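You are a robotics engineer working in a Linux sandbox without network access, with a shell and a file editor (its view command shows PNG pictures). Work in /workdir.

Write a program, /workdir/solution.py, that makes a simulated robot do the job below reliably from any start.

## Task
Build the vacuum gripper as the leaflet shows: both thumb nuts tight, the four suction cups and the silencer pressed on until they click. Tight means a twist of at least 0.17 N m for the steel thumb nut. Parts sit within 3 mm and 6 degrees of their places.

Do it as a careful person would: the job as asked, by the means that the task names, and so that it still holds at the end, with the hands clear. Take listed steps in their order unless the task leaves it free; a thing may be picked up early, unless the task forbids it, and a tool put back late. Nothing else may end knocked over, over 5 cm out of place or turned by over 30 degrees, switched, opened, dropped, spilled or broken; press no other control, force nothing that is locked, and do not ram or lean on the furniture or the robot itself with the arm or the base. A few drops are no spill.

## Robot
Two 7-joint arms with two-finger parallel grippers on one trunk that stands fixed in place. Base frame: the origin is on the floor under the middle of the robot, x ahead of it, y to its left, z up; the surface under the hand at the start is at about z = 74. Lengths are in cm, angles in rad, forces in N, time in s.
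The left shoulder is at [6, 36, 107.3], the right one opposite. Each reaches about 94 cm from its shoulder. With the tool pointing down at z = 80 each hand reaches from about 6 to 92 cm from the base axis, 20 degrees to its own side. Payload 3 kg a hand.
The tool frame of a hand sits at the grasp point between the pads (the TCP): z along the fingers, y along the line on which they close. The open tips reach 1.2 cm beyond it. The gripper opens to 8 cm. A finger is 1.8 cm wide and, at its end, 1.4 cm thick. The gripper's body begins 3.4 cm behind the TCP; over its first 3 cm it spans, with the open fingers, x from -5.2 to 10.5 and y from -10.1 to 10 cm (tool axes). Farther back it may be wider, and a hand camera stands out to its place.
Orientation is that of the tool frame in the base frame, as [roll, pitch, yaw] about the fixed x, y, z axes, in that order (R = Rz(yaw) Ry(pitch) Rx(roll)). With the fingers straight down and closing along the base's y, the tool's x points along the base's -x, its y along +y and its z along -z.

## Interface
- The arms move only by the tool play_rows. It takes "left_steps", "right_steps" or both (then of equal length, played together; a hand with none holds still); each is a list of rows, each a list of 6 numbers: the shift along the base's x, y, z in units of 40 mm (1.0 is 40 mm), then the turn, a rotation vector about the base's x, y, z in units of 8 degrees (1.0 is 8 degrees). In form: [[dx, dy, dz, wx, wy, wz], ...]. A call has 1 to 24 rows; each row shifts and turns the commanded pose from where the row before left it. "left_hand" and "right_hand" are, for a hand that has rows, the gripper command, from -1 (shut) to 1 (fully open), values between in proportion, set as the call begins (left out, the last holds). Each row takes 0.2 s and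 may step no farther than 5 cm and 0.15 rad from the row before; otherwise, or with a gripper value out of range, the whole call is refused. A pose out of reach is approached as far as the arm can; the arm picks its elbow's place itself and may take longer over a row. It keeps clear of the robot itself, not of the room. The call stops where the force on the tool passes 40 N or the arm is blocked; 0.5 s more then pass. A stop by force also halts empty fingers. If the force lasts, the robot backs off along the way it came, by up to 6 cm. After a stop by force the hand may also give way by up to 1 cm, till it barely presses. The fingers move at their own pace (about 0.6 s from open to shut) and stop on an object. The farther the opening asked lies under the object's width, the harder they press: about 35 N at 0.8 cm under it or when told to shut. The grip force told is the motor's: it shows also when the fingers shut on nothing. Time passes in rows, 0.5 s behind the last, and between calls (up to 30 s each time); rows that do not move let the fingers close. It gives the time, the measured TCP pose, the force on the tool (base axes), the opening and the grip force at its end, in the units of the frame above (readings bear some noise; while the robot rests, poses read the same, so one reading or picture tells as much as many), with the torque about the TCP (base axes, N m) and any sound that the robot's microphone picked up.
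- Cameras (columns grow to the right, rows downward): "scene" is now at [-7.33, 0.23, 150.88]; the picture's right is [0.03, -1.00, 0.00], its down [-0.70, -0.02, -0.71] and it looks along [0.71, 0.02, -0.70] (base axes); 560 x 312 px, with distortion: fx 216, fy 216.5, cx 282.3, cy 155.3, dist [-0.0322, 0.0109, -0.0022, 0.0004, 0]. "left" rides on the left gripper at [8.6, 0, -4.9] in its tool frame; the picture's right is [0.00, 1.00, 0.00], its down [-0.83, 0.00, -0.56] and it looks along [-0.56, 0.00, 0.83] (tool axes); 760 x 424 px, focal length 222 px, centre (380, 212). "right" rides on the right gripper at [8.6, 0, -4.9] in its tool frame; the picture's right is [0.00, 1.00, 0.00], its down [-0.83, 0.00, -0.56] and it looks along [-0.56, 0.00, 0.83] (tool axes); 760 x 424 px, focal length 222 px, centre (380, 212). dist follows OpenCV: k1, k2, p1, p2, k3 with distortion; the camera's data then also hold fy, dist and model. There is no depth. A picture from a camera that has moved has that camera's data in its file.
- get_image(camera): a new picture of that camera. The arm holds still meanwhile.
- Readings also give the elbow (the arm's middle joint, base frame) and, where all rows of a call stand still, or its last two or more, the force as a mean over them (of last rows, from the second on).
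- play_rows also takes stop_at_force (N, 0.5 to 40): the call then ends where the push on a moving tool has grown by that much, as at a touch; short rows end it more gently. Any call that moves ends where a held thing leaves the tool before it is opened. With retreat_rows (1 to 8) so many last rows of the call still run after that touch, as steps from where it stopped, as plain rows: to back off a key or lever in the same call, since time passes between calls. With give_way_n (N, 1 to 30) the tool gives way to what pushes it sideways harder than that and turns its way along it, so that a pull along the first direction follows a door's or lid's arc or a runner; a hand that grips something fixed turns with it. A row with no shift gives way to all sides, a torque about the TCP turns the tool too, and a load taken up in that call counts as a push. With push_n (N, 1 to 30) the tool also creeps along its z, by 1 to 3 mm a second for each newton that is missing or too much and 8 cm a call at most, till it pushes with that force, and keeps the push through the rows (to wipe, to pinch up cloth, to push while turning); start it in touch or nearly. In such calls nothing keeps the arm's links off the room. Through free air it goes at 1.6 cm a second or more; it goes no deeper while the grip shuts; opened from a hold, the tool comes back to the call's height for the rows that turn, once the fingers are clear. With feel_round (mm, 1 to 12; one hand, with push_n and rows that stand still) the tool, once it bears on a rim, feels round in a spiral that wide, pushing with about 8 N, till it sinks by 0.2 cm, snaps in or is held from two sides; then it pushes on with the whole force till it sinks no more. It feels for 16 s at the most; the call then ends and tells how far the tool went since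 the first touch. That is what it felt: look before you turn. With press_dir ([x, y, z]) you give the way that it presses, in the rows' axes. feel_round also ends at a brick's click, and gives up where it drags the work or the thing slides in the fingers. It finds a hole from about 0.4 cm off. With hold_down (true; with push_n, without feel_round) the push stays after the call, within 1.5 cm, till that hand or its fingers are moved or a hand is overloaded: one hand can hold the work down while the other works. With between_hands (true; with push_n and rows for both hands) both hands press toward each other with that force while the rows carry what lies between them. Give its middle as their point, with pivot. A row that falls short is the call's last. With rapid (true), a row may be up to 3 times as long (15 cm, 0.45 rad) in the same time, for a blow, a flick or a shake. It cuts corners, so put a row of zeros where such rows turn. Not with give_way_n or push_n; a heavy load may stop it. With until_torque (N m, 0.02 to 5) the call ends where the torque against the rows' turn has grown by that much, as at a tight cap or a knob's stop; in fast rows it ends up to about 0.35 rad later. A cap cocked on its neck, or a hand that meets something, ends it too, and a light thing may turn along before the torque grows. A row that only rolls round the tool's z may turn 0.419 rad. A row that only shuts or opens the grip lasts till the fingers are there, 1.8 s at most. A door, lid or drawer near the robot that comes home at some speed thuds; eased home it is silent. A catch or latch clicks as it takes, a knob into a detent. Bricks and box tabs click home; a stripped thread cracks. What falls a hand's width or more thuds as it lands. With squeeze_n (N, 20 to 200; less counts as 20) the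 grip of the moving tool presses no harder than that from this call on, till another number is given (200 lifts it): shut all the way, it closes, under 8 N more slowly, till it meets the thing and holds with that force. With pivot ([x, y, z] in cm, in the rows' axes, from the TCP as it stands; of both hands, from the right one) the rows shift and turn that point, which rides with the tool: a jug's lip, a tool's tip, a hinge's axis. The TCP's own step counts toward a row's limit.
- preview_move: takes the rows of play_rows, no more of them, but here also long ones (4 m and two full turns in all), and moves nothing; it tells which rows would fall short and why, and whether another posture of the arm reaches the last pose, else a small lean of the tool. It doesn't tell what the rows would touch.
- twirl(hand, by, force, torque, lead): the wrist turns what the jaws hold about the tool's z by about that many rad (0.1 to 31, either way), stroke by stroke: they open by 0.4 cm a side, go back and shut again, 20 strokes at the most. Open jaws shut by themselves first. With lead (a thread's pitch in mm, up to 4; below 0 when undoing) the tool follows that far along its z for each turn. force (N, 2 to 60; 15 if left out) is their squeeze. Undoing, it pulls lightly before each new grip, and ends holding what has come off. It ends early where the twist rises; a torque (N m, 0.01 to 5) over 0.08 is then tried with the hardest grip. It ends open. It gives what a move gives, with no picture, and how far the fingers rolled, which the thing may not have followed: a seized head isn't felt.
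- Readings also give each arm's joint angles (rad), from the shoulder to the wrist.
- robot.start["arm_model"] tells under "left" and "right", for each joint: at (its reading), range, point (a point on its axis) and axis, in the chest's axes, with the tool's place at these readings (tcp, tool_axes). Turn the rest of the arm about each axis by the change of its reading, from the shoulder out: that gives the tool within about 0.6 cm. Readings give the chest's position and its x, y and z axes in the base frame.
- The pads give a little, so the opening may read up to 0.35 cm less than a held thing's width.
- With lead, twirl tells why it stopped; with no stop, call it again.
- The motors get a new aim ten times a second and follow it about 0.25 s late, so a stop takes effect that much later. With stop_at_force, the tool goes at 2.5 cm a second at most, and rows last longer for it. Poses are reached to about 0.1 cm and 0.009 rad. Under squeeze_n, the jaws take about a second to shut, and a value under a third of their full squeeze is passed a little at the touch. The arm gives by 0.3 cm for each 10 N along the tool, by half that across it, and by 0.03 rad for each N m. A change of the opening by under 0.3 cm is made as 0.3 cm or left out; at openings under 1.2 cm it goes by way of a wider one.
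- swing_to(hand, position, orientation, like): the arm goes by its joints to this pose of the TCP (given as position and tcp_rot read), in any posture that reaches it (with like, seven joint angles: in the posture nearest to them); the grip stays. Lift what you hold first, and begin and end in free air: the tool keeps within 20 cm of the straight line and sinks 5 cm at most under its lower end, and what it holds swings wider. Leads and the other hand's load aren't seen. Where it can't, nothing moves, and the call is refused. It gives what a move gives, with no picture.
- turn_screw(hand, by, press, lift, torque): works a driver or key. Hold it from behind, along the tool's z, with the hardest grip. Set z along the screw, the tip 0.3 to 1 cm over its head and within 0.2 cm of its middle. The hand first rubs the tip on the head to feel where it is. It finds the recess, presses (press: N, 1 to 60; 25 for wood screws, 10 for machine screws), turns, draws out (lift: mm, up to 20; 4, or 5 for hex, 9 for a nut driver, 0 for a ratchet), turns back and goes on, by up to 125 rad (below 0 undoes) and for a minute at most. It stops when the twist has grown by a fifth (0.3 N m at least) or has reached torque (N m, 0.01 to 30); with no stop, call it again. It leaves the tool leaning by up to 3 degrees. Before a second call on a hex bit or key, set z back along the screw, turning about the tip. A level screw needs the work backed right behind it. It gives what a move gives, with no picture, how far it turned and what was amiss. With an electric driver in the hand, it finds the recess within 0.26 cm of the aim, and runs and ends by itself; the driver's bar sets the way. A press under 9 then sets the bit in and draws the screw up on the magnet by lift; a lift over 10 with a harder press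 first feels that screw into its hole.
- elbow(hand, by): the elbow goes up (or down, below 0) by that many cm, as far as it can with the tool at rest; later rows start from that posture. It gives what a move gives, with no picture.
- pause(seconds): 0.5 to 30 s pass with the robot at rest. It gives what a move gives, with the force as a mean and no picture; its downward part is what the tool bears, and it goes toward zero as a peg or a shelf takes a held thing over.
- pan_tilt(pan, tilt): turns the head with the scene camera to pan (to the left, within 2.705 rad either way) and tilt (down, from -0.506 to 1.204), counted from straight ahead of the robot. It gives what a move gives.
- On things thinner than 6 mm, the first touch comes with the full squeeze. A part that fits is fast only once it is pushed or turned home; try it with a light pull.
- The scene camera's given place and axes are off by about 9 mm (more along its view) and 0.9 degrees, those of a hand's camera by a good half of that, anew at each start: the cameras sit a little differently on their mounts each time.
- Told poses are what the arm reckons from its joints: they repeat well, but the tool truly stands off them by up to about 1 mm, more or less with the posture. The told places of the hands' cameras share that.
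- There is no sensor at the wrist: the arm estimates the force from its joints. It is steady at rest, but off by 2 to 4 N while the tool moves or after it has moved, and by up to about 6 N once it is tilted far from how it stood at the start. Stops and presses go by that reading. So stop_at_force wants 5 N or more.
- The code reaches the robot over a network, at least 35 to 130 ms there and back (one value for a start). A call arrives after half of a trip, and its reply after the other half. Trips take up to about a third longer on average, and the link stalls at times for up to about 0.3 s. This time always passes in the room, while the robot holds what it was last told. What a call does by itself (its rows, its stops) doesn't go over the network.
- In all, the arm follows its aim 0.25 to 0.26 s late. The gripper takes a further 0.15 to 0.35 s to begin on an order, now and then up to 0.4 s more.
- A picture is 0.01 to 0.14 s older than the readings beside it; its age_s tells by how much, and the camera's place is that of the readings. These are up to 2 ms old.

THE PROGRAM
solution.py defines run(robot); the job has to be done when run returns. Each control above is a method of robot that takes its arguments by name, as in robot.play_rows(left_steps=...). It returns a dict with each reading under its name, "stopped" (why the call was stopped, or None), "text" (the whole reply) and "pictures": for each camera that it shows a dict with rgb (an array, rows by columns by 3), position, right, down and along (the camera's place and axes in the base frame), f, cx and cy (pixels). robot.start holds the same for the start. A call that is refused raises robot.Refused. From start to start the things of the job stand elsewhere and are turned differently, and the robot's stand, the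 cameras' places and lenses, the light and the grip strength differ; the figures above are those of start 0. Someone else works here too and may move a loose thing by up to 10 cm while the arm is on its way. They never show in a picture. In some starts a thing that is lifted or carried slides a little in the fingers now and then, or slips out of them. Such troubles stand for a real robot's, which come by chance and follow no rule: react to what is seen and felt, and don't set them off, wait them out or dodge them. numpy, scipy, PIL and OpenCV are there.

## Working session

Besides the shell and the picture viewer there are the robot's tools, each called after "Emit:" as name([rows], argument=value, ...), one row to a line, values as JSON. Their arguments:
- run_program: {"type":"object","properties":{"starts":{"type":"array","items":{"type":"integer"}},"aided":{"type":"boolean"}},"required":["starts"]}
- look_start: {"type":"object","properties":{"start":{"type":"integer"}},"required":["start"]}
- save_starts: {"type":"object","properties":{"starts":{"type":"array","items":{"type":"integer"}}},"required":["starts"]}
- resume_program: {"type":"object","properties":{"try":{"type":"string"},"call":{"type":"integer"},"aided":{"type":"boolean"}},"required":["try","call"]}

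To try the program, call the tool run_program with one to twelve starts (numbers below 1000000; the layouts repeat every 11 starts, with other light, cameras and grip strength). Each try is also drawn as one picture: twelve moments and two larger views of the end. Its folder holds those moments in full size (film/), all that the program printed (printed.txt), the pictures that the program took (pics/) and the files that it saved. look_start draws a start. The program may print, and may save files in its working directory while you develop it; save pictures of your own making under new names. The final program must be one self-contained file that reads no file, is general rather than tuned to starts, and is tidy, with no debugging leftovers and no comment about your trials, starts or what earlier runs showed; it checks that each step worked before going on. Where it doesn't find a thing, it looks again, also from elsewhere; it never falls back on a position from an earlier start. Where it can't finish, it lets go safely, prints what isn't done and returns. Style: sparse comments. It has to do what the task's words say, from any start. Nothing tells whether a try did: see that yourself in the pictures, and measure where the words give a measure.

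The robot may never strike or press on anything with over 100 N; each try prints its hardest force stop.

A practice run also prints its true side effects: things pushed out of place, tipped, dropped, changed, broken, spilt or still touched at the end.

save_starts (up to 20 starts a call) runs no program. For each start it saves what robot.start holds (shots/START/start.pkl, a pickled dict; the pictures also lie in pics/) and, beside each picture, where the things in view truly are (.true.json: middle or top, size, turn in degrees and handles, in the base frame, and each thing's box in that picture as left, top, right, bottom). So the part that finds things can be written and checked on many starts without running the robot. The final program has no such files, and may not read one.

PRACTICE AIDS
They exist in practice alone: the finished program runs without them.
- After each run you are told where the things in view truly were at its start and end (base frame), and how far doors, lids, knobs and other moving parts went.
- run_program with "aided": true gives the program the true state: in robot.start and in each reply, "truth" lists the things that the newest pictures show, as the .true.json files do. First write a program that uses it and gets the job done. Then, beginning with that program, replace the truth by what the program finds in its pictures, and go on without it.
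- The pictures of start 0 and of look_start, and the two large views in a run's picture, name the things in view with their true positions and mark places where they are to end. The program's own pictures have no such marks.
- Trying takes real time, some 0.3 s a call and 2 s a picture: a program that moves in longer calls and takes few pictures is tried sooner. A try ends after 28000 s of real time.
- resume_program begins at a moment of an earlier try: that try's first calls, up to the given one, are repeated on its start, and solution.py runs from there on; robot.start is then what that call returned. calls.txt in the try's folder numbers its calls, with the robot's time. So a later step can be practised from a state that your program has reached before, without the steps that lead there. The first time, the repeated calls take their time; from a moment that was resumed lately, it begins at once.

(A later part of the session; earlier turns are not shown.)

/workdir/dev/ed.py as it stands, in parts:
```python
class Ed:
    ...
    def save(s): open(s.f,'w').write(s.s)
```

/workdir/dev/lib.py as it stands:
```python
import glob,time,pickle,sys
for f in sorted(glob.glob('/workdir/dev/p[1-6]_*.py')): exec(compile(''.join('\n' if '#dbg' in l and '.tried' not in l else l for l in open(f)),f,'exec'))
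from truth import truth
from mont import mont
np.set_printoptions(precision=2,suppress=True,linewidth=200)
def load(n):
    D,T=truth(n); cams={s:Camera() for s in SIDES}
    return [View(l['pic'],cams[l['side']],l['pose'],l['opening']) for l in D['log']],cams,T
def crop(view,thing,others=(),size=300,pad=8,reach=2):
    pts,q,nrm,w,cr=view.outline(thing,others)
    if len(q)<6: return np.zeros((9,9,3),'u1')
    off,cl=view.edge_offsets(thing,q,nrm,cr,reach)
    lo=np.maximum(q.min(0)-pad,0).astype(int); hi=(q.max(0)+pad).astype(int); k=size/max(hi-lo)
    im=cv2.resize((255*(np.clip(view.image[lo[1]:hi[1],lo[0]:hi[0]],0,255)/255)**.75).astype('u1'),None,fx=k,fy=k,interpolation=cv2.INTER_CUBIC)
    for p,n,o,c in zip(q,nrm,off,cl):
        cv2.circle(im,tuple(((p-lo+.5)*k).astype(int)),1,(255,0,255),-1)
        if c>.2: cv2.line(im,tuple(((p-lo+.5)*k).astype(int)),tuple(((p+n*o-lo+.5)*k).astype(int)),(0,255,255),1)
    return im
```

```bash
cd /workdir; sed -n 1,40p runs/026_start31/trace.txt | cut -c1-700; ls runs/026_start31 | head -30; ls runs/026_start31/pics | head -80 | tr '\n' ' '; cat dev/vw.py
```

```text
[18 v12 t13] survey [ 83.55 -11.54] 178.37 0.82 lacking {} bar[64.6, -17.9]:0.95 bar[64.1, 1.3]:0.96 ste[63.6, -8.2]:0.93 ste[66.0, -2.5]:0.90 ste[82.9, 10.7]:0.91 ste[70.8, -24.2]:0.86 nut[71.3, -20.1]:0.98 nut[75.1, -27.7]:0.97 cup[63.0, -39.4]:0.96 cup[61.4, -34.7]:0.95 cup[86.2, -21.7]:0.92 cup[70.2, -11.0]:0.90 sil[80.9, -52.6]L:0.85
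[18 v12 t13] haul [-10  -2   0] ['bar', 'nut', 'cup']
[21 v13 t49] take bar right [ 64.63 -17.89  74.5 ] seen 0.91 [ 0.03  0.02 -0.  ] [ 0.  0. -1.]
[23 v13 t54]   opening 2.16 [-2.0, -0.2, 1.9]
[26 v13 t60] set down None [ 0.04 -0.01  0.03] [1.1, 1.1, 0.0] [68.76  8.44 75.47]
[27 v13 t61] haul [-10  -2   0] ['nut', 'cup']
[29 v14 t66] take nut right [ 71.3  -20.04  74.7 ] seen 0.92 [ 0.02  0.06 -0.  ] [ 0.  0. -1.]
[31 v14 t72]   opening 2.4 [0.0, 0.9, 0.7]
[34 v14 t76] set down None [-0.08  0.01  0.  ] [-1.0, 2.4, 1.9] [ 62.35 -25.15  75.51]
[35 v14 t78] haul [-10  -2   0] ['cup']
[37 v15 t83] take cup right [ 70.15 -10.93  75.1 ] seen 0.85 [-0.02  0.03  0.  ] [ 0.  0. -1.]
[39 v15 t88]   opening 1.52 [0.7, 0.6, 0.2]
[42 v15 t93] set down None [0.04 0.   0.  ] [-0.2, 1.6, 0.9] [ 68.82 -43.62  75.49]
[43 v15 t94] haul [-10  -2   0] []
[45 v16 t101] take manifold right [ 81.7  -11.46  76.2 ] seen 0.83 [-0.04  0.02 -0.  ] [ 0.2   0.   -0.98]
[46 v16 t103] TROUBLE the right hand did not get there (stopped in row 3 (right hand): the force on the tool changed by as much as was asked; the commanded pose now lies on the row's line, as far along as the tool got)
[77 v36 t160] survey [ 83.55 -11.55] 178.38 0.82 lacking {'cup': 1} bar[68.8, 8.4]:0.97 bar[64.1, 1.3]:0.94 ste[63.6, -8.2]:0.95 ste[83.0, 10.7]:0.93 ste[66.0, -2.5]:0.89 ste[70.8, -24.2]:0.86 nut[75.1, -27.7]:0.98 nut[62.3, -25.2]:0.98 cup[63.0, -39.4]:0.94 cup[61.3, -34.7]:0.94 cup[86.2, -21.7]:0.93 sil[80.9, -52.6]L:0.85
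[77 v36 t160] haul [-10  -2   0] []
[80 v37 t196] take manifold right [ 81.8  -11.53  76.2 ] seen 0.81 [ 0.05 -0.03 -0.  ] [ 0.2   0.   -0.98]
[82 v37 t201]   opening 1.98 [0.5, 0.7, -0.3]
[83 v37 t202] TROUBLE the fingers did not close on the manifold
[102 v49 t219] survey [ 83.56 -11.52] 177.93 0.8 lacking {} bar[68.8, 8.4]:0.96 bar[64.1, 1.3]:0.91 ste[63.6, -8.2]:0.95 ste[83.0, 10.7]:0.89 ste[65.9, -2.5]:0.84 ste[70.8, -24.2]:0.87 nut[75.1, -27.7]:0.97 nut[62.3, -25.2]:0.98 cup[62.9, -39.4]:0.96 cup[61.3, -34.7]:0.92 cup[86.2, -21.7]:0.92 sil[80.9, -52.7]L:0.87 cup[83.1, -14.1]L!:0.50
[105 v50 t256] take cup right [ 83.42 -14.42  79.  ] seen 0.36 [ 0.36 -0.36  0.  ] [ 0.18  0.09 -0.98]
[107 v50 t261]   opening 2.12 [0.5, 0.2, 0.3]
[110 v50 t266] set down None [-0.02 -0.03 -0.09] [1.9, -0.4, 0.3] [ 63.25 -14.61  76.52]
[130 v62 t285] survey [ 83.53 -11.52] 177.92 0.75 lacking {} bar[68.8, 8.5]:0.92 bar[64.1, 1.3]:0.86 ste[63.7, -8.2]:0.96 ste[82.9, 10.7]:0.91 ste[66.0, -2.4]:0.85 ste[70.8, -24.2]:0.86 nut[62.3, -25.2]:0.97 nut[75.1, -27.7]:0.97 cup[62.5, -15.4]L:0.92 cup[63.0, -39.4]:0.97 cup[86.2, -21.7]:0.92 cup[61.3, -34.7]:0.94 sil[80.9, -52.7]L:0.87
[130 v62 t285] haul [-10  -2   0] []
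[133 v63 t321] take manifold right [ 81.73 -11.47  76.2 ] seen 0.96 [ 0.   -0.01 -0.  ] [ 0.19 -0.05 -0.98]
[135 v63 t324]   opening 0.52 [0.8, 2.0, -0.4]
[156 v75 t349] survey [ 73.9  -13.58] 176.82 0.84 lacking {} bar[68.8, 8.5]:0.93 bar[64.1, 1.3]:0.87 ste[63.6, -8.2]:0.93 ste[83.0, 10.7]:0.91 ste[66.0, -2.4]:0.85 ste[70.8, -24.2]:0.85 nut[75.1, -27.7]:0.98 nut[62.3, -25.3]:0.98 cup[62.9, -39.4]:0.97 cup[62.5, -15.4]L:0.90 cup[86.2, -21.7]:0.93 cup[61.3, -34.7]:0.93 sil[80.9, -52.7]L:0.86
[159 v76 t378] take stem right [63.67 -8.22 76.15] seen 0.84 [ 0.03 -0.01 -0.  ] [ 0.  0. -1.]
[161 v76 t382]   opening 1.2 [0.3, 0.4, 0.0]
[163 v77 t385]   sight 0.93 0.33 0.82 in hand [-0.11  0.05  0.  ] [-0.   -0.01 -0.  ]
[165 v78 t387]   sight 0.84 0.44 0.47 in hand [-0.07  0.01  0.01] [-0. -0. -0.]
[166 v78 t389]   insert None [-0.01 -0.02 -0.02] [1.6, 0.2, -1.6]
[169 v79 t391]   sits True True 0.92 0.81 spin -0.0
[171 v80 t395] take stem right [ 70.82 -24.2   76.15] seen 0.88 [ 0.05  0.04 -0.  ] [ 0.  0. -1.]
[173 v80 t400]   opening 1.16 [1.3, 0.3, -0.3]
[175 v81 t402]   sight 0.94 0.7 0.77 in hand [-0.02  0.04  0.01] [-0. -0. -0.]
[177 v82 t404]   sight 0.86 0.27 0.33 in hand [0.06 0.01 0.01] [-0.  0. -0.]
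calls.pkl
calls.txt
film
film.png
pics
printed.txt
solution.py
trace.txt
view001.pkl
view002.pkl
view003.pkl
view004.pkl
view005.pkl
view006.pkl
view007.pkl
view008.pkl
view009.pkl
view010.pkl
view011.pkl
view012.pkl
view013.pkl
view014.pkl
view015.pkl
view016.pkl
view017.pkl
view018.pkl
view019.pkl
view020.pkl
view021.pkl
view022.pkl
000_left.json 000_left.png 000_right.json 000_right.png 000_scene.json 000_scene.png 002_left.json 002_left.png 003_right.json 003_right.png 005_left.json 005_left.png 006_right.json 006_right.png 009_left.json 009_left.png 010_right.json 010_right.png 012_left.json 012_left.png 013_right.json 013_right.png 015_left.json 015_left.png 016_right.json 016_right.png 019_left.json 019_left.png 020_right.json 020_right.png 024_right.json 024_right.png 035_right.json 035_right.png 045_right.json 045_right.png 055_right.json 055_right.png 060_left.json 060_left.png 061_right.json 061_right.png 063_left.json 063_left.png 064_right.json 064_right.png 067_left.json 067_left.png 068_right.json 068_right.png 070_left.json 070_left.png 071_right.json 071_right.png 073_left.json 073_left.png 074_right.json 074_right.png 077_left.json 077_left.png 078_right.json 078_right.png 081_left.json 081_left.png 082_right.json 082_right.png 084_left.json 084_left.png 085_right.json 085_right.png 087_left.json 087_left.png 088_right.json 088_right.png 090_left.json 090_left.png 091_right.json 091_right.png 095_right.json 095_right.png from lib import *
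def getview(run,k):
    l=pickle.load(open(f'/workdir/runs/{run}/view{k:03d}.pkl','rb')); c=Camera(); c.error=l['error']; c.table=l['table']
    v=View(l['pic'],c,l['pose'],l['opening']); b=Bench(); st=l['state']
    if st:
        b.manifold=Thing('manifold',st['manifold'],slots=b.slots); b.loose=[Thing(*x) for x in st['loose']]
        for s,(f,g) in zip(b.slots,st['slots']): s.filled,s.fast=f,g
    return v,b,l
def over(v,things,box=None,k=1):
    im=(255*(np.clip(v.image,0,255)/255)**.75).astype('u1')
    x0,y0,x1,y1=box or (0,0,760,424); im=cv2.resize(im[y0:y1,x0:x1],None,fx=k,fy=k,interpolation=cv2.INTER_CUBIC)
    for t in things:
        for p in v.outline(t,things)[1]: cv2.circle(im,tuple(((p-[x0,y0]+.5)*k).astype(int)),1,(255,0,255),-1)
    return im
if __name__=='__main__':
    run=sys.argv[1]; ims=[]
    for k in map(int,sys.argv[2:]):
        v,b,l=getview(run,k); th=b.pieces() if b.manifold else []
        if l['held']: th.append(Thing(l['held'],v.hand@l['hold']))
        ims.append(over(v,th))
    mont(ims,2,'vw')
def getviews(run,k0,k1):
    cams={}; vs=[]
    for k in range(k0,k1+1):
        l=pickle.load(open(f'/workdir/runs/{run}/view{k:03d}.pkl','rb')); c=cams.setdefault(l['side'],Camera()); c.error=l['error']; c.table=l['table']
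        vs.append(View(l['pic'],c,l['pose'],l['opening']))
    b=Bench(); st=l['state']
    if st:
        b.manifold=Thing('manifold',st['manifold'],slots=b.slots); b.loose=[Thing(*x) for x in st['loose']]
        for s,(f,g) in zip(b.slots,st['slots']): s.filled,s.fast=f,g
    return vs,b,l
```

```bash
cd /workdir; python -c "
from PIL import Image
fs=['045_right','055_right','061_right','064_right']
ims=[Image.open(f'runs/026_start31/pics/{f}.png') for f in fs]
W=Image.new('RGB',(1520,848))
for i,im in enumerate(ims): W.paste(im,((i%2)*760,(i//2)*424))
W.save('/tmp/a.png')"; sed -n 44,60p runs/026_start31/calls.txt | cut -c1-300
```

```text
44 100.7 s play_rows
45 100.8 s get_image
46 102.9 s play_rows
47 106.7 s play_rows
48 109.3 s play_rows
49 109.4 s get_image
50 109.7 s get_image
51 111.2 s play_rows
52 111.3 s get_image
53 111.5 s get_image
54 113.5 s play_rows
55 113.6 s get_image
56 113.9 s get_image
57 115.8 s play_rows
58 115.9 s get_image
59 116.2 s get_image
60 118.1 s play_rows
```

View /tmp/a.png

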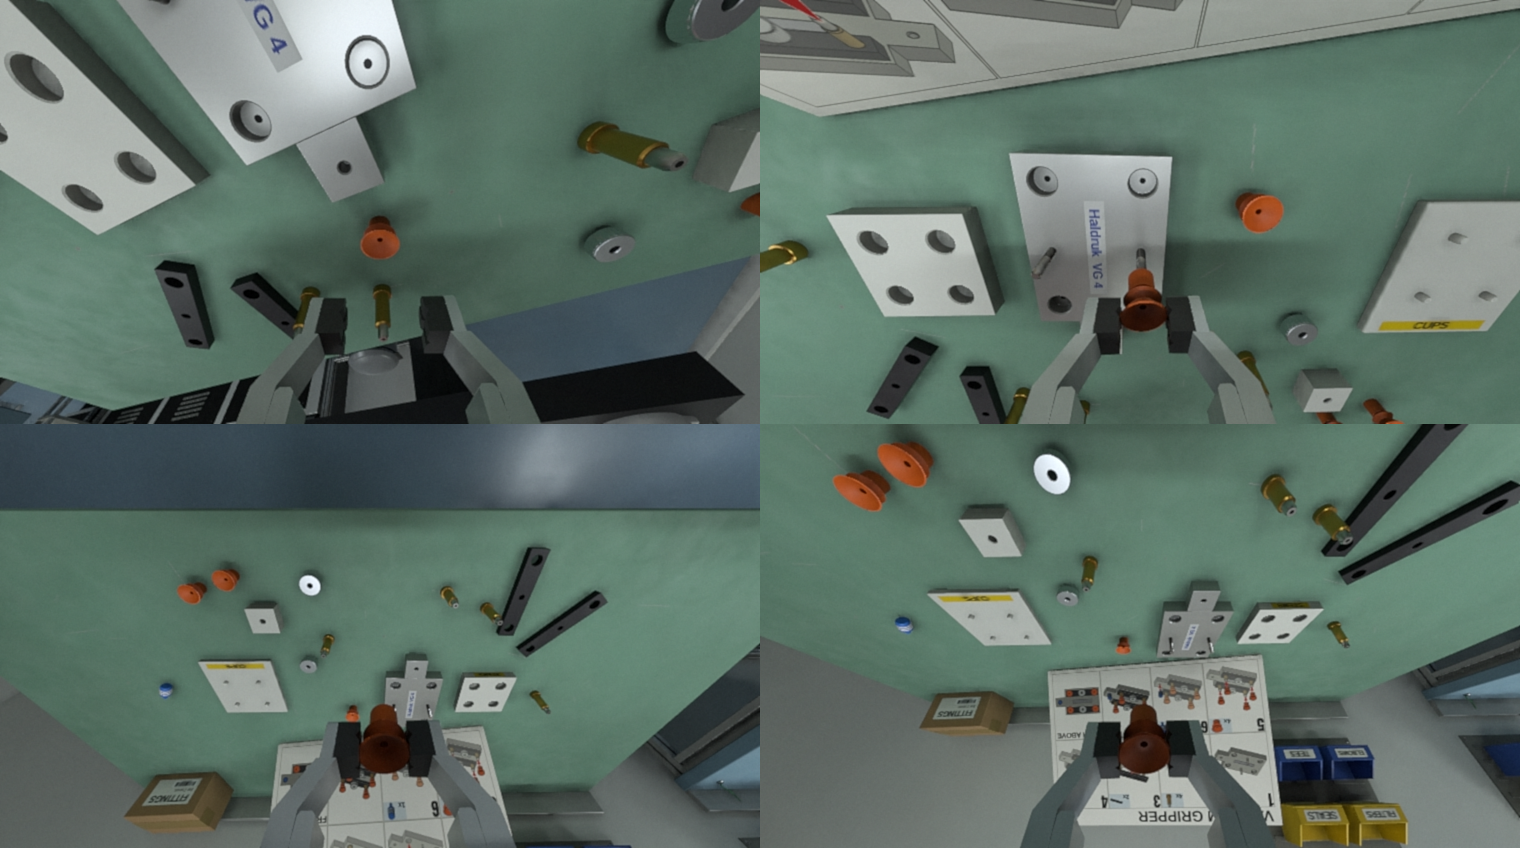

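```bash
cd /workdir/dev; cat p1_motion.py
```

```text
"""Builds the vacuum gripper: stems, clamp bars, thumb nuts, suction cups, silencer. Lengths in cm."""
import contextlib
import copy
import heapq
import itertools

import cv2
import numpy as np
from scipy import ndimage
from scipy.optimize import least_squares
from scipy.spatial.transform import Rotation

X, Y, Z = np.eye(3)
DOWN = np.diag([-1.0, 1.0, -1.0])
SIDES = ("left", "right")
SHOULDER = (6, 36)
TABLE = 74.0
TIP = 1.2
WRIST = 6.5


class Trouble(Exception):
    """A step went wrong; the bench is looked over again before going on."""


# ---------------------------------------------------------------- geometry

def unit(v):
    return v / np.maximum(np.linalg.norm(v, axis=-1, keepdims=True), 1e-9)


def rot(v):
    return cv2.Rodrigues(np.asarray(v, float))[0]


def rotvec(R):
    return Rotation.from_matrix(R).as_rotvec()


def pose(R=np.eye(3), p=(0, 0, 0)):
    T = np.eye(4)
    T[:3, :3], T[:3, 3] = R, p
    return T


def inv(T):
    return pose(T[:3, :3].T, -T[:3, :3].T @ T[:3, 3])


def apply(T, points):
    return np.asarray(points, float) @ T[:3, :3].T + T[:3, 3]


def shifted(T, d):
    return pose(T[:3, :3], T[:3, 3] + d)


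def at_height(T, z):
    return shifted(T, Z * (z - T[2, 3]))


def backed(T, d):
    return shifted(T, -d * T[:3, 2])


def turned(T, v, about):
    R = rot(v)
    return pose(R @ T[:3, :3], R @ (T[:3, 3] - about) + about)


def swing(a, b):
    """Rotation vector of the shortest turn from direction a to b."""
    c = np.cross(a, b)
    return unit(c) * np.arctan2(np.linalg.norm(c), a @ b)


def tool(p, yaw=0.0, pitch=0.0, roll=0.0):
    """Tool pose; a pitch above 0 lowers the camera's side."""
    return pose(rot(Z * yaw) @ rot(-Y * pitch) @ rot(X * roll) @ DOWN, p)


def heading(v):
    return np.arctan2(v[1], v[0])


def wrap(a):
    return (a + np.pi) % (2 * np.pi) - np.pi


# ---------------------------------------------------------------- arms

class Arm:
    def __init__(self, bot, side):
        start = bot.robot.start
        model = start["arm_model"][side]
        points, z = np.array(model["point"]), np.array(model["tool_axes"])[2]
        hand = np.array(model["tcp"]) - points[4]
        self.bot, self.side = bot, side
        self.shoulder = np.array(start["chest position"]) + points[1]
        self.out = np.sign(self.shoulder[1])
        self.upper, self.fore = np.linalg.norm(points[3] - points[1]), np.linalg.norm(points[4] - points[3])
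        self.drop = hand @ z
        self.offset = np.linalg.norm(hand - self.drop * z)
        self.sense = -np.sign(np.array(model["axis"][6]) @ z)
        self.limits = model["range"][6]
        self.stroke = self.limits[1] - self.limits[0] - 0.5
        self.rest = tool([58, 54 * self.out, 95])
        self.camera = Camera()
        self.posture = start[f"{side}_joint angles"]
        self.width = 8.0
        self.held = None

    def read(self, name):
        return self.bot.reading[f"{self.side}_{name}"]

    @property
    def pose(self):
        return pose(Rotation.from_euler("xyz", self.read("tcp_rot")).as_matrix(), self.read("position"))

    @property
    def parked(self):
        return np.linalg.norm(self.pose[:3, 3] - self.rest[:3, 3]) < 2

    @property
    def twisted(self):
        """Whether the upper arm has turned far from its first posture."""
        return abs(self.read("joint angles")[2] - self.posture[2]) > 1.1

    def wrist(self, T):
        """Wrist point, reach to spare and last joint's angle for tool poses T."""
        z = T[..., :3, 2]
        flange = T[..., :3, 3] - self.drop * z
        u = flange - self.shoulder
        u = unit(u - z * (u * z).sum(-1, keepdims=True))
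        point = flange - self.offset * u
        x = -T[..., :3, 0]
        angle = self.sense * np.arctan2((np.cross(u, x) * -z).sum(-1), (u * x).sum(-1))
        middle = np.mean(self.limits)
        spare = self.upper + self.fore - np.linalg.norm(point - self.shoulder, axis=-1)
        return point, spare, wrap(angle - middle) + middle

    def bend(self, T):
        """The angle between the forearm and the tool while the elbow is up."""
        line = self.wrist(T)[0] - self.shoulder
        d = np.linalg.norm(line, axis=-1)
        elbow = np.arccos(np.clip((self.fore ** 2 + d ** 2 - self.upper ** 2) / (2 * self.fore * d), -1, 1))
        return np.arccos((unit(line) * T[..., :3, 2]).sum(-1)) - elbow

    def strain(self, T, spare=0.8):
        """A cost for tool poses T that grows toward the arm's limits and is infinite beyond them."""
        _, left, angle = self.wrist(T)
        room, bend = np.minimum(angle - self.limits[0], self.limits[1] - angle), self.bend(T)
        cost = 0.6 * np.maximum(2.5 - left, 0) + 3 * np.maximum(0.8 - left, 0) + np.maximum(0.7 - room, 0)
        possible = (left > spare) & (room > 0.2) & (bend > -0.1) & (T[..., 1, 3] * self.out > -21)
        return np.where(possible, cost + 2 * np.maximum(0.3 - bend, 0), np.inf)

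    def gets_to(self, points, spare=1.2):
        """Whether the tool reaches these points while it points down."""
        T = np.broadcast_to(tool((0, 0, 0)), (*points.shape[:-1], 4, 4)).copy()
        T[..., :3, 3] = points
        return (self.wrist(T)[1] > spare) & (points[..., 1] * self.out > -20)

    def between(self, A, B, step=4.8, turn=0.4):
        """Poses from A to B, rolling the way round that the last joint allows."""
        lean = swing(A[:3, 2], B[:3, 2])
        rest = A[:3, :3].T @ rot(-lean) @ B[:3, :3]
        roll = np.arctan2(rest[1, 0], rest[0, 0])
        if abs(roll) > 0.3:
            wanted = self.sense * (self.wrist(A)[2] - self.wrist(B)[2])
            roll = wanted + wrap(roll - wanted)
        shift = B[:3, 3] - A[:3, 3]
        n = max(1, int(np.ceil(max(np.linalg.norm(shift) / step, np.hypot(roll, np.linalg.norm(lean)) / turn))))
        return [pose(rot(lean * f) @ A[:3, :3] @ rot(Z * roll * f), A[:3, 3] + shift * f)
                for f in np.arange(1, n + 1) / n]

    def route(self, *goals, step=4.8, wait=0, settle=0):
        """Poses through the goals, with a short rest at each corner."""
        poses = [self.pose] * (1 + wait)
        for goal in goals:
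            if len(poses) > 1 + wait and np.allclose(goal, poses[-1], atol=0.02):
                continue
            poses += [poses[-1]] * (len(poses) > 1 + wait) + self.between(poses[-1], goal, step)
        return poses + [poses[-1]] * settle

    def move(self, *goals, width=None, step=4.8, wait=0, settle=0, **options):
        return self.bot.play({self: self.route(*goals, step=step, wait=wait, settle=settle)}, {self: width}, **options)

    def shift(self, d, **options):
        return self.move(shifted(self.pose, d), **options)

    def stroke_left(self, T):
        """How far the upright tool can still turn clockwise from T."""
        return self.sense * (self.wrist(T)[2] - np.mean(self.limits)) + self.stroke / 2

    def twist(self, angle, push, step=0.4):
        """Shuts the fingers, bears down and turns clockwise."""
        T, n = shifted(self.pose, -push * Z), int(np.ceil(angle / step))
        turns = [turned(T, -Z * angle * k / n, T[:3, 3]) for k in range(n + 1)]
        return self.bot.play({self: [self.pose] * 5 + turns + turns[-1:] * 2}, {self: 0}, rapid=False)

    def swing_to(self, T):
        """Goes to a pose in free air by the joints, back into the first posture."""
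        angles = Rotation.from_matrix(T[:3, :3]).as_euler("xyz").tolist()
        self.bot.note(self.bot.robot.swing_to(hand=self.side, position=T[:3, 3].tolist(), orientation=angles,
                                              like=self.posture))

    def trim(self, goal):
        """Takes out what the last move missed of its goal."""
        for _ in range(2):
            error = inv(self.pose) @ goal
            if np.linalg.norm(error[:3, 3]) > 0.035 or np.linalg.norm(rotvec(error[:3, :3])) > 0.008:
                self.move(goal, settle=1)

    def grip(self, width):
        self.move(width=width, wait=1)
        return self.read("opening")

    def look(self):
        picture = self.bot.robot.get_image(camera=self.side)["pictures"][self.side]
        view = View(picture, self.camera, self.pose, self.read("opening"))
        keep(view, picture, self)  #dbg
        return view


class Bot:
    def __init__(self, robot):
        self.robot, self.reading = robot, robot.start
        self.arms = [Arm(self, side) for side in SIDES]
        self.sounds = ""

    def other(self, arm):
        return self.arms[arm is self.arms[0]]

    def note(self, reading):
        self.reading = reading
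        self.sounds += " ".join(line for line in reading["text"].split("\n") if line.startswith("heard"))
        noted(self)  #dbg

    @staticmethod
    def rows(poses):
        return np.array([np.r_[(B[:3, 3] - A[:3, 3]) / 4, np.degrees(rotvec(B[:3, :3] @ A[:3, :3].T)) / 8]
                         for A, B in zip(poses, poses[1:])]).round(5)

    def can_play(self, arm, route):
        rows = self.rows(route[::len(route) // 24 + 1] + route[-1:])[:24]
        text = self.robot.preview_move(**{f"{arm.side}_steps": rows.tolist()})["text"]
        self.calls += 1  #dbg
        if "short" in text: say(self, "  preview", arm.side, text[:300])  #dbg
        return "short" not in text

    def play(self, routes, widths=None, **options):
        """Runs the arms through their poses; returns why it stopped, if it did."""
        n = max(len(route) for route in routes.values())
        for first in range(0, n - 1, 24):
            call = {}
            for arm, route in routes.items():
                rows = self.rows((route + route[-1:] * (n - len(route)))[first:first + 25])
                call[f"{arm.side}_steps"] = rows.tolist()
                if np.radians(8) * np.linalg.norm(rows[:, 3:], axis=1).max() > 0.148:
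                    call["rapid"] = True
                width = (widths or {}).get(arm)
                if width is not None and width != arm.width:
                    call[f"{arm.side}_hand"], arm.width = float(np.clip(width / 4 - 1, -1, 1)), width
            self.note(self.robot.play_rows(**{**call, **options}))
            if self.reading["stopped"]:
                return self.reading["stopped"]
        return None
```

```bash
cd /workdir/dev; cat p5_plan.py
```

```text
# ---------------------------------------------------------------- planning

# Height of the pads' middle on a part's axis, and its width there. An end grip leaves room for a second hand.
GRIPS = {"stem": (2.05, 1.2), "nut": (0.95, 2.5), "cup": (1.0, 2.4), "silencer": (2.2, 1.5)}
END_GRIPS = {"stem": (0.2, 1.6), "cup": (0.1, 1.5), "nut": (-0.2, 1.4), "silencer": (-0.05, 0.56)}
TAKE_OVER = {"stem": 2.7, "cup": 2.4, "nut": 2.05, "silencer": 3.1}
YAWS = np.arange(24) * np.pi / 12
LEANS = [(pitch, 0) for pitch in (0, -0.2, 0.2, -0.35, -0.5, -0.62, -0.72, -0.82)] + \
    list(itertools.product((0, -0.2, -0.4), (-0.08, 0.08)))
PAD = 0.55


def odd_holds(thing):
    """Holds across and along a part that leans or lies in a tight place, also off its middle."""
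    found, length = [], np.ptp(thing.cloud @ thing.axis)
    for turn, skew in itertools.product(YAWS[::6], (0, 0.35, -0.35)):
        yaw = heading(thing.axis) + turn + skew
        R = rot(Z * yaw)
        local = (thing.cloud - thing.middle) @ R
        span = 0.6 + abs(thing.axis @ R[:, 0]) * max(length / 2 - 0.9, 0)
        for off, up in itertools.product((0, 0.5, -0.5, 1, -1), (0, 0.45)):
            slab = local[abs(local[:, 0] - off * span) < 0.9]
            (_, y, z), width = (slab.min(0) + slab.max(0)) / 2, np.ptp(slab[:, 1])
            if width < 6:
                cost = 1.5 * abs(off) + 4 * abs(skew) + 2 * up + 0.4 * width
                found.append((thing.middle + R @ (off * span, y, z + up), [yaw], width, cost))
    return found


def eased(thing):
    """The turn in which to let a part go, so that one that is astray comes to lie properly."""
    z = thing.T[:3, 2]
    lying = abs(z[2]) < 0.75 and thing.kind in TURNED
    v = swing(z, unit(z * [1, 1, 0]) if lying else Z * np.copysign(1, z[2] + 0.5 * (thing.kind == "nut")))
    return rot(thing.astray * unit(v) * min(np.linalg.norm(v), 0.7)) @ thing.T[:3, :3]


class Grasp:
    """A pose of one hand round something of a given width."""

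    def __init__(self, arm, T, width, cost=0.0, thing=None):
        self.arm, self.T, self.width, self.cost, self.thing = arm, T, width, cost, thing
        self.opening = max(width, 1.3) + 0.9
        self.hold = thing and inv(T) @ thing.T
        self.balked = False

    def room(self, points):
        """How far the open hand stays from the points, and all but its fingers from the table."""
        boxes, wrist = hand_boxes(self.opening), self.arm.wrist(self.T)[0]
        near = apply(inv(self.T), points[np.linalg.norm(points - self.T[:3, 3], axis=1) < 17])
        lowest = min(apply(self.T, corners(boxes[6:]))[:, 2].min() - 0.3, wrist[2] - WRIST)
        return min(box_distance(boxes, near).min(initial=9), np.linalg.norm(points - wrist, axis=1).min() - WRIST,
                   lowest - TABLE)


class Planner:
    def __init__(self, bot, bench):
        self.bot, self.bench = bot, bench
        self.random, self.variety = np.random.default_rng(0), 0.0

    def cheapest(self, options, points):
        """The grasps that touch nothing, best first; after troubles the order is varied."""
        queue = [(g.cost + self.variety * self.random.random(), k, False)
                 for k, g in enumerate(options) if g.cost < np.inf]
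        heapq.heapify(queue)
        while queue:
            cost, k, checked = heapq.heappop(queue)
            if checked:
                options[k].cost = cost
                yield options[k]
            elif (room := options[k].room(points)) > 0.22:
                heapq.heappush(queue, (cost + 1.5 * max(1.2 - room, 0), k, True))

    def holds(self, thing, by_end):
        """Where a thing can be taken: point, yaws of the tool (None for any), width, cost."""
        T, shape = thing.T, thing.shape
        if thing.kind == "manifold":
            nuts = [slot for slot in self.bench.slots if slot.kind == "nut"]
            return [(apply(T, (*slot.place[:2, 3], 3.7)), None, 2.5 if slot.filled else 0.6, 0) for slot in nuts]
        if thing.astray:
            return odd_holds(thing)
        if thing.kind == "bar":
            yaws = heading(T[:3, 0]) + YAWS[::12]
            return [(apply(T, (x, 0, 0.95)), yaws, 2.2, abs(x) / 2) for x in (0, -2, 2, -4.4, 4.4)]
        height, width = (END_GRIPS if by_end else GRIPS)[thing.kind]
        point, along = apply(T, Z * height), heading(T[:3, 2])
        if abs(T[2, 2]) > 0.8:
            return [(point, None, width, 0)] + [(point + 0.8 * Z, None, width, 2.5)] * (thing.kind == "stem")
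        if by_end:
            return [(point, [along], width, 0)]
        return [(point + d * T[:3, 2], along + YAWS[::12], width, abs(d)) for d in (0, 0.6, -0.6, 1.2, -1.2)] + \
            [(thing.middle, along + YAWS[6::12], shape.high[2], 1.5)]

    def grasps(self, thing, arms, leans=LEANS[:1], by_end=False, points=None):
        options, floor = [], max(thing.cloud[:, 2].min(), TABLE)
        for arm, (pitch, roll), (point, yaws, width, cost) in itertools.product(arms, leans, self.holds(thing, by_end)):
            if roll and yaws is None:
                continue
            T = np.array([backed(tool(point, yaw, pitch, roll), PAD)
                          for yaw in (heading(point - arm.shoulder) + YAWS if yaws is None else yaws)])
            tips = TIP * np.cos(pitch) + 0.9 * abs(np.sin(pitch)) + (width / 2 + 1.6) * abs(roll)
            T[:, 2, 3] = np.maximum(T[:, 2, 3], floor + 0.26 + tips)
            costs = cost + 3 * abs(pitch) + 15 * abs(roll) + arm.strain(T, -0.3 if len(leans) > 1 else 0.8)
            options += [Grasp(arm, pose_, width, c, thing) for pose_, c in zip(T, costs) if c < np.inf]
        return self.cheapest(options, self.bench.obstacles(thing) if points is None else points)

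    def settings(self, grasp, poses, points):
        """The tool poses that bring a held thing to one of the given poses, best first."""
        T = np.array(poses) @ inv(grasp.hold)
        costs = grasp.arm.strain(T) + 0.1 * abs(grasp.arm.wrist(T)[2] - grasp.arm.wrist(grasp.T)[2])
        options = zip(T, costs, map(grasp.thing.at, poses))
        return self.cheapest([Grasp(grasp.arm, pose_, grasp.width, c, thing) for pose_, c, thing in options], points)

    def seating(self, grasp, slots):
        """The best slot for a held part, with the tool pose there; or None."""
        points, found = self.bench.obstacles(grasp.thing), []
        for slot in slots:
            seats = [self.bench.seat(slot) @ pose(rot(Z * a)) for a in YAWS[::12 if slot.kind == "bar" else 1]]
            found += [(setting, slot) for setting in itertools.islice(self.settings(grasp, seats, points), 1)]
        return min(found, key=lambda f: f[0].cost + 0.5 * len(self.servers(f[1])), default=None)

    def servers(self, slot):
        return [arm for arm in self.bot.arms if arm.gets_to(self.bench.seat(slot)[:3, 3] + 1.3 * Z)]

    def takers(self, thing):
        """The arms that could do the next thing with a loose part."""
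        slots = [slot for slot in self.bench.slots if slot.kind == thing.kind and not slot.filled]
        arms = [arm for arm in self.bot.arms if any(arm in self.servers(slot) for slot in slots)] or self.bot.arms
        if not thing.toppled:
            return arms
        return [self.bot.other(arm) for arm in arms] if thing.kind == "silencer" else self.bot.arms

    def direct(self, parts, slots):
        """The best grasp from which one of the parts can be mounted, or None."""
        found = []
        for part in parts:
            for arm in self.takers(part) if part.upright and not part.astray else []:
                for grasp in itertools.islice(self.grasps(part, [arm]), 4):
                    balanced = abs(grasp.hold[0, 3]) < 2.5
                    if balanced and (seating := self.seating(grasp, slots)):
                        found.append((grasp.cost + seating[0].cost + 0.5 * arm.parked, grasp))
                        break
        return min(found, key=lambda f: f[0], default=[None, None])[1]

    def outlook(self):
        """The obstacles that will stand once all is built."""
        bench = self.bench
        return np.vstack([bench.fixed, bench.manifold.cloud] + [s.part(bench.manifold).cloud for s in bench.slots])

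    def walled_in(self, thing):
        """Whether the parts to be mounted would leave no way to take this one."""
        near = thing.kind != "stem" and self.bench.manifold.distance(thing.cloud).min() < 12
        return near and not any(self.grasps(thing, self.bot.arms, LEANS, points=self.outlook()))

    def spot(self, grasp, avoid=np.zeros((0, 3))):
        """Tool pose that sets a held part down in a free place, or None."""
        bench, R, astray = self.bench, eased(grasp.thing), grasp.thing.astray
        part = Thing(grasp.thing.kind, pose(R))
        part.T = shifted(part.T, -part.middle * [1, 1, 0] - part.cloud[:, 2].min() * Z)
        if astray:
            low = apply(part.T @ inv(grasp.hold), corners(hand_boxes(grasp.opening)))[:, 2]
            part.T = shifted(part.T, Z * max(0.2, 0.3 - low[:48].min(), 0.7 - low[48:].min()))
            if part.cloud[:, 2].min() > 4:
                return None
        points, takers = bench.obstacles(grasp.thing), self.takers(part)
        later = np.vstack([points, self.outlook()])
        gap = np.minimum(distance_map(np.vstack([points, avoid])), bench.inset() - 2)
        reach = [arm.gets_to(CELLS + 2 * Z, 3.0) for arm in self.bot.arms]
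        cost = 0.03 * np.linalg.norm(CELLS - bench.manifold.middle, axis=-1) - np.minimum(gap, 6) - \
            0.4 * np.minimum(distance_map(np.vstack([bench.manifold.cloud, avoid])), 10) - 0.7 * np.all(reach, 0)
        cost[~np.any([r for r, arm in zip(reach, self.bot.arms) if arm in takers], 0) | (gap < 2.6)] = np.inf
        cost[~grasp.arm.gets_to(CELLS + 2 * Z, 3.0 - 14 * np.hypot(*(R @ grasp.hold[2, :3])[:2]))] = np.inf
        for _ in range(40):
            if cost.min() == np.inf:
                break
            cell = CELLS[np.unravel_index(cost.argmin(), cost.shape)]
            cost[np.linalg.norm(CELLS - cell, axis=-1) < 2.5] = np.inf
            poses = [pose(rot(Z * a), cell) @ part.T for a in YAWS]
            poses = [T for T in poses if gap[cell_index(apply(T, part.shape.cloud))].min() > 1.4]
            for setting in itertools.islice(self.settings(grasp, poses, points), 6) if poses else []:
                if astray or any(part.toppled or abs(g.hold[0, 3]) < 1
                                 for g in self.grasps(setting.thing, takers, by_end=part.toppled, points=later)):
                    return setting
        return None

    def relay(self, thing, avoid=np.zeros((0, 3))):
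        """A grasp and a tool pose that move a part to a better place, or None."""
        found = []
        for arm in self.bot.arms:
            for grasp in itertools.islice(self.grasps(thing, [arm], LEANS), 0, 30 if thing.astray else 7, 3):
                if setting := self.spot(grasp, avoid):
                    found.append((grasp, setting))
                    break
        return min(found, key=lambda f: f[0].cost + f[1].cost, default=None)

    def meetings(self, grasp):
        """Pairs of tool poses in which the other hand can take a part along its axis, best first."""
        giver, taker = grasp.arm, self.bot.other(grasp.arm)
        z, point = -grasp.hold[:3, 2], apply(grasp.hold, Z * TAKE_OVER[grasp.thing.kind])
        across, found = unit((Z - z) * [1, 0, 1]), []
        own = np.column_stack([across, Y, np.cross(across, Y)])
        gap = np.minimum(distance_map(self.bench.obstacles()), self.bench.inset() - 2)
        places = grid((62, 66, 70), (0, 6, -6), [95]).reshape(-1, 3)
        freest = max(places, key=lambda p: gap[cell_index(p)] - 0.2 * abs(p[1]))
        sites = (freest, 0), ((58, 0, 95), 0.2)
        for y in (Y, -Y):
            x = unit(np.cross(y, z))
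            if x[2] < -0.3:
                continue
            for angle, skew, (place, cost) in itertools.product(YAWS, (0, 0.4, -0.4), sites):
                world = rot(Z * skew) @ rot(Y * angle) @ np.column_stack([-giver.out * Y, X, giver.out * Z])
                A = pose(world @ own.T, place)
                B = A @ pose(np.column_stack([x, np.cross(z, x), z]), point)
                lean = sum(0.5 * T[2, 2] - 0.3 * T[0, 2] + 0.3 * abs(T[2, 1]) for T in (A, B))
                found.append((giver.strain(A, 3) + taker.strain(B, 3) + lean + cost + 0.5 * abs(skew), A, B))
        return [(A, B) for cost, A, B in sorted(found, key=lambda f: f[0]) if cost < np.inf]

    def haul(self, cornered):
        """How to pull the manifold into reach and off cornered parts: grasp, shift, ground swept, parts in the way."""
        bench, manifold, found = self.bench, self.bench.manifold, []
        outline = manifold.cloud[manifold.shape.cloud[:, 2] == 0]
        seats = np.array([bench.seat(slot)[:3, 3] + 1.3 * Z for slot in bench.slots])
        gap = np.minimum(distance_map(np.vstack([bench.fixed] + [t.cloud for t in cornered])), bench.inset() - 1)
        gaps = {thing: distance_map(thing.cloud) for thing in bench.loose if thing not in cornered}
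        middles = np.array([thing.middle for thing in bench.loose]).reshape(-1, 3)
        for arm in self.bot.arms:
            grasp = next(self.grasps(manifold, [arm], LEANS), None)
            for shift in grid(np.arange(-26, 3, 2), np.arange(-20, 21, 2), [0]).reshape(-1, 3) if grasp else []:
                if arm.strain(shifted(grasp.T, shift), -0.3) == np.inf:
                    continue
                ways = [trail(manifold, backed(grasp.T, -PAD)[:3, 3], shift, play) for play in (0.2, 1.1)]
                ends = np.vstack([apply(way[-1], seats) for way in ways])
                servers = [a for a in self.bot.arms if a.gets_to(ends, 2.2).all()]
                if not servers:
                    continue
                swept = np.vstack([apply(T, outline) for way in ways for T in way[1:]])
                cells = cell_index(swept)
                if gap[cells].min() < min(1.0, gap[cell_index(outline)].min()):
                    continue
                if any(thing.distance(apply(ways[0][-1], outline)).min() < 4 for thing in cornered):
                    continue
                blocking = [thing for thing in gaps if gaps[thing][cells].min() < 1.0]
                unreached = ~np.any([a.gets_to(middles) for a in servers], 0)
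                cost = grasp.cost + 0.06 * np.linalg.norm(shift) + 1.3 * len(blocking) + 0.8 * unreached.sum()
                found.append((cost, grasp, shift, swept, blocking))
        return min(found, key=lambda f: f[0], default=[None])[1:]


def trail(manifold, pin, shift, play):
    """The motions of the manifold while it is pulled by one point and swings in behind it."""
    n = int(np.linalg.norm(shift) / 1.5) + 1
    motions = [np.eye(4)]
    for k in range(1, n + 1):
        lever = (apply(motions[-1], pin) - apply(motions[-1] @ manifold.T, (0.5, 0, 0))) * [1, 1, 0]
        angle = play * np.cross(lever, shift / n)[2] / (22 + lever @ lever)
        motions.append(turned(shifted(motions[-1], shift / n), Z * angle, pin + shift * k / n))
    return motions
```

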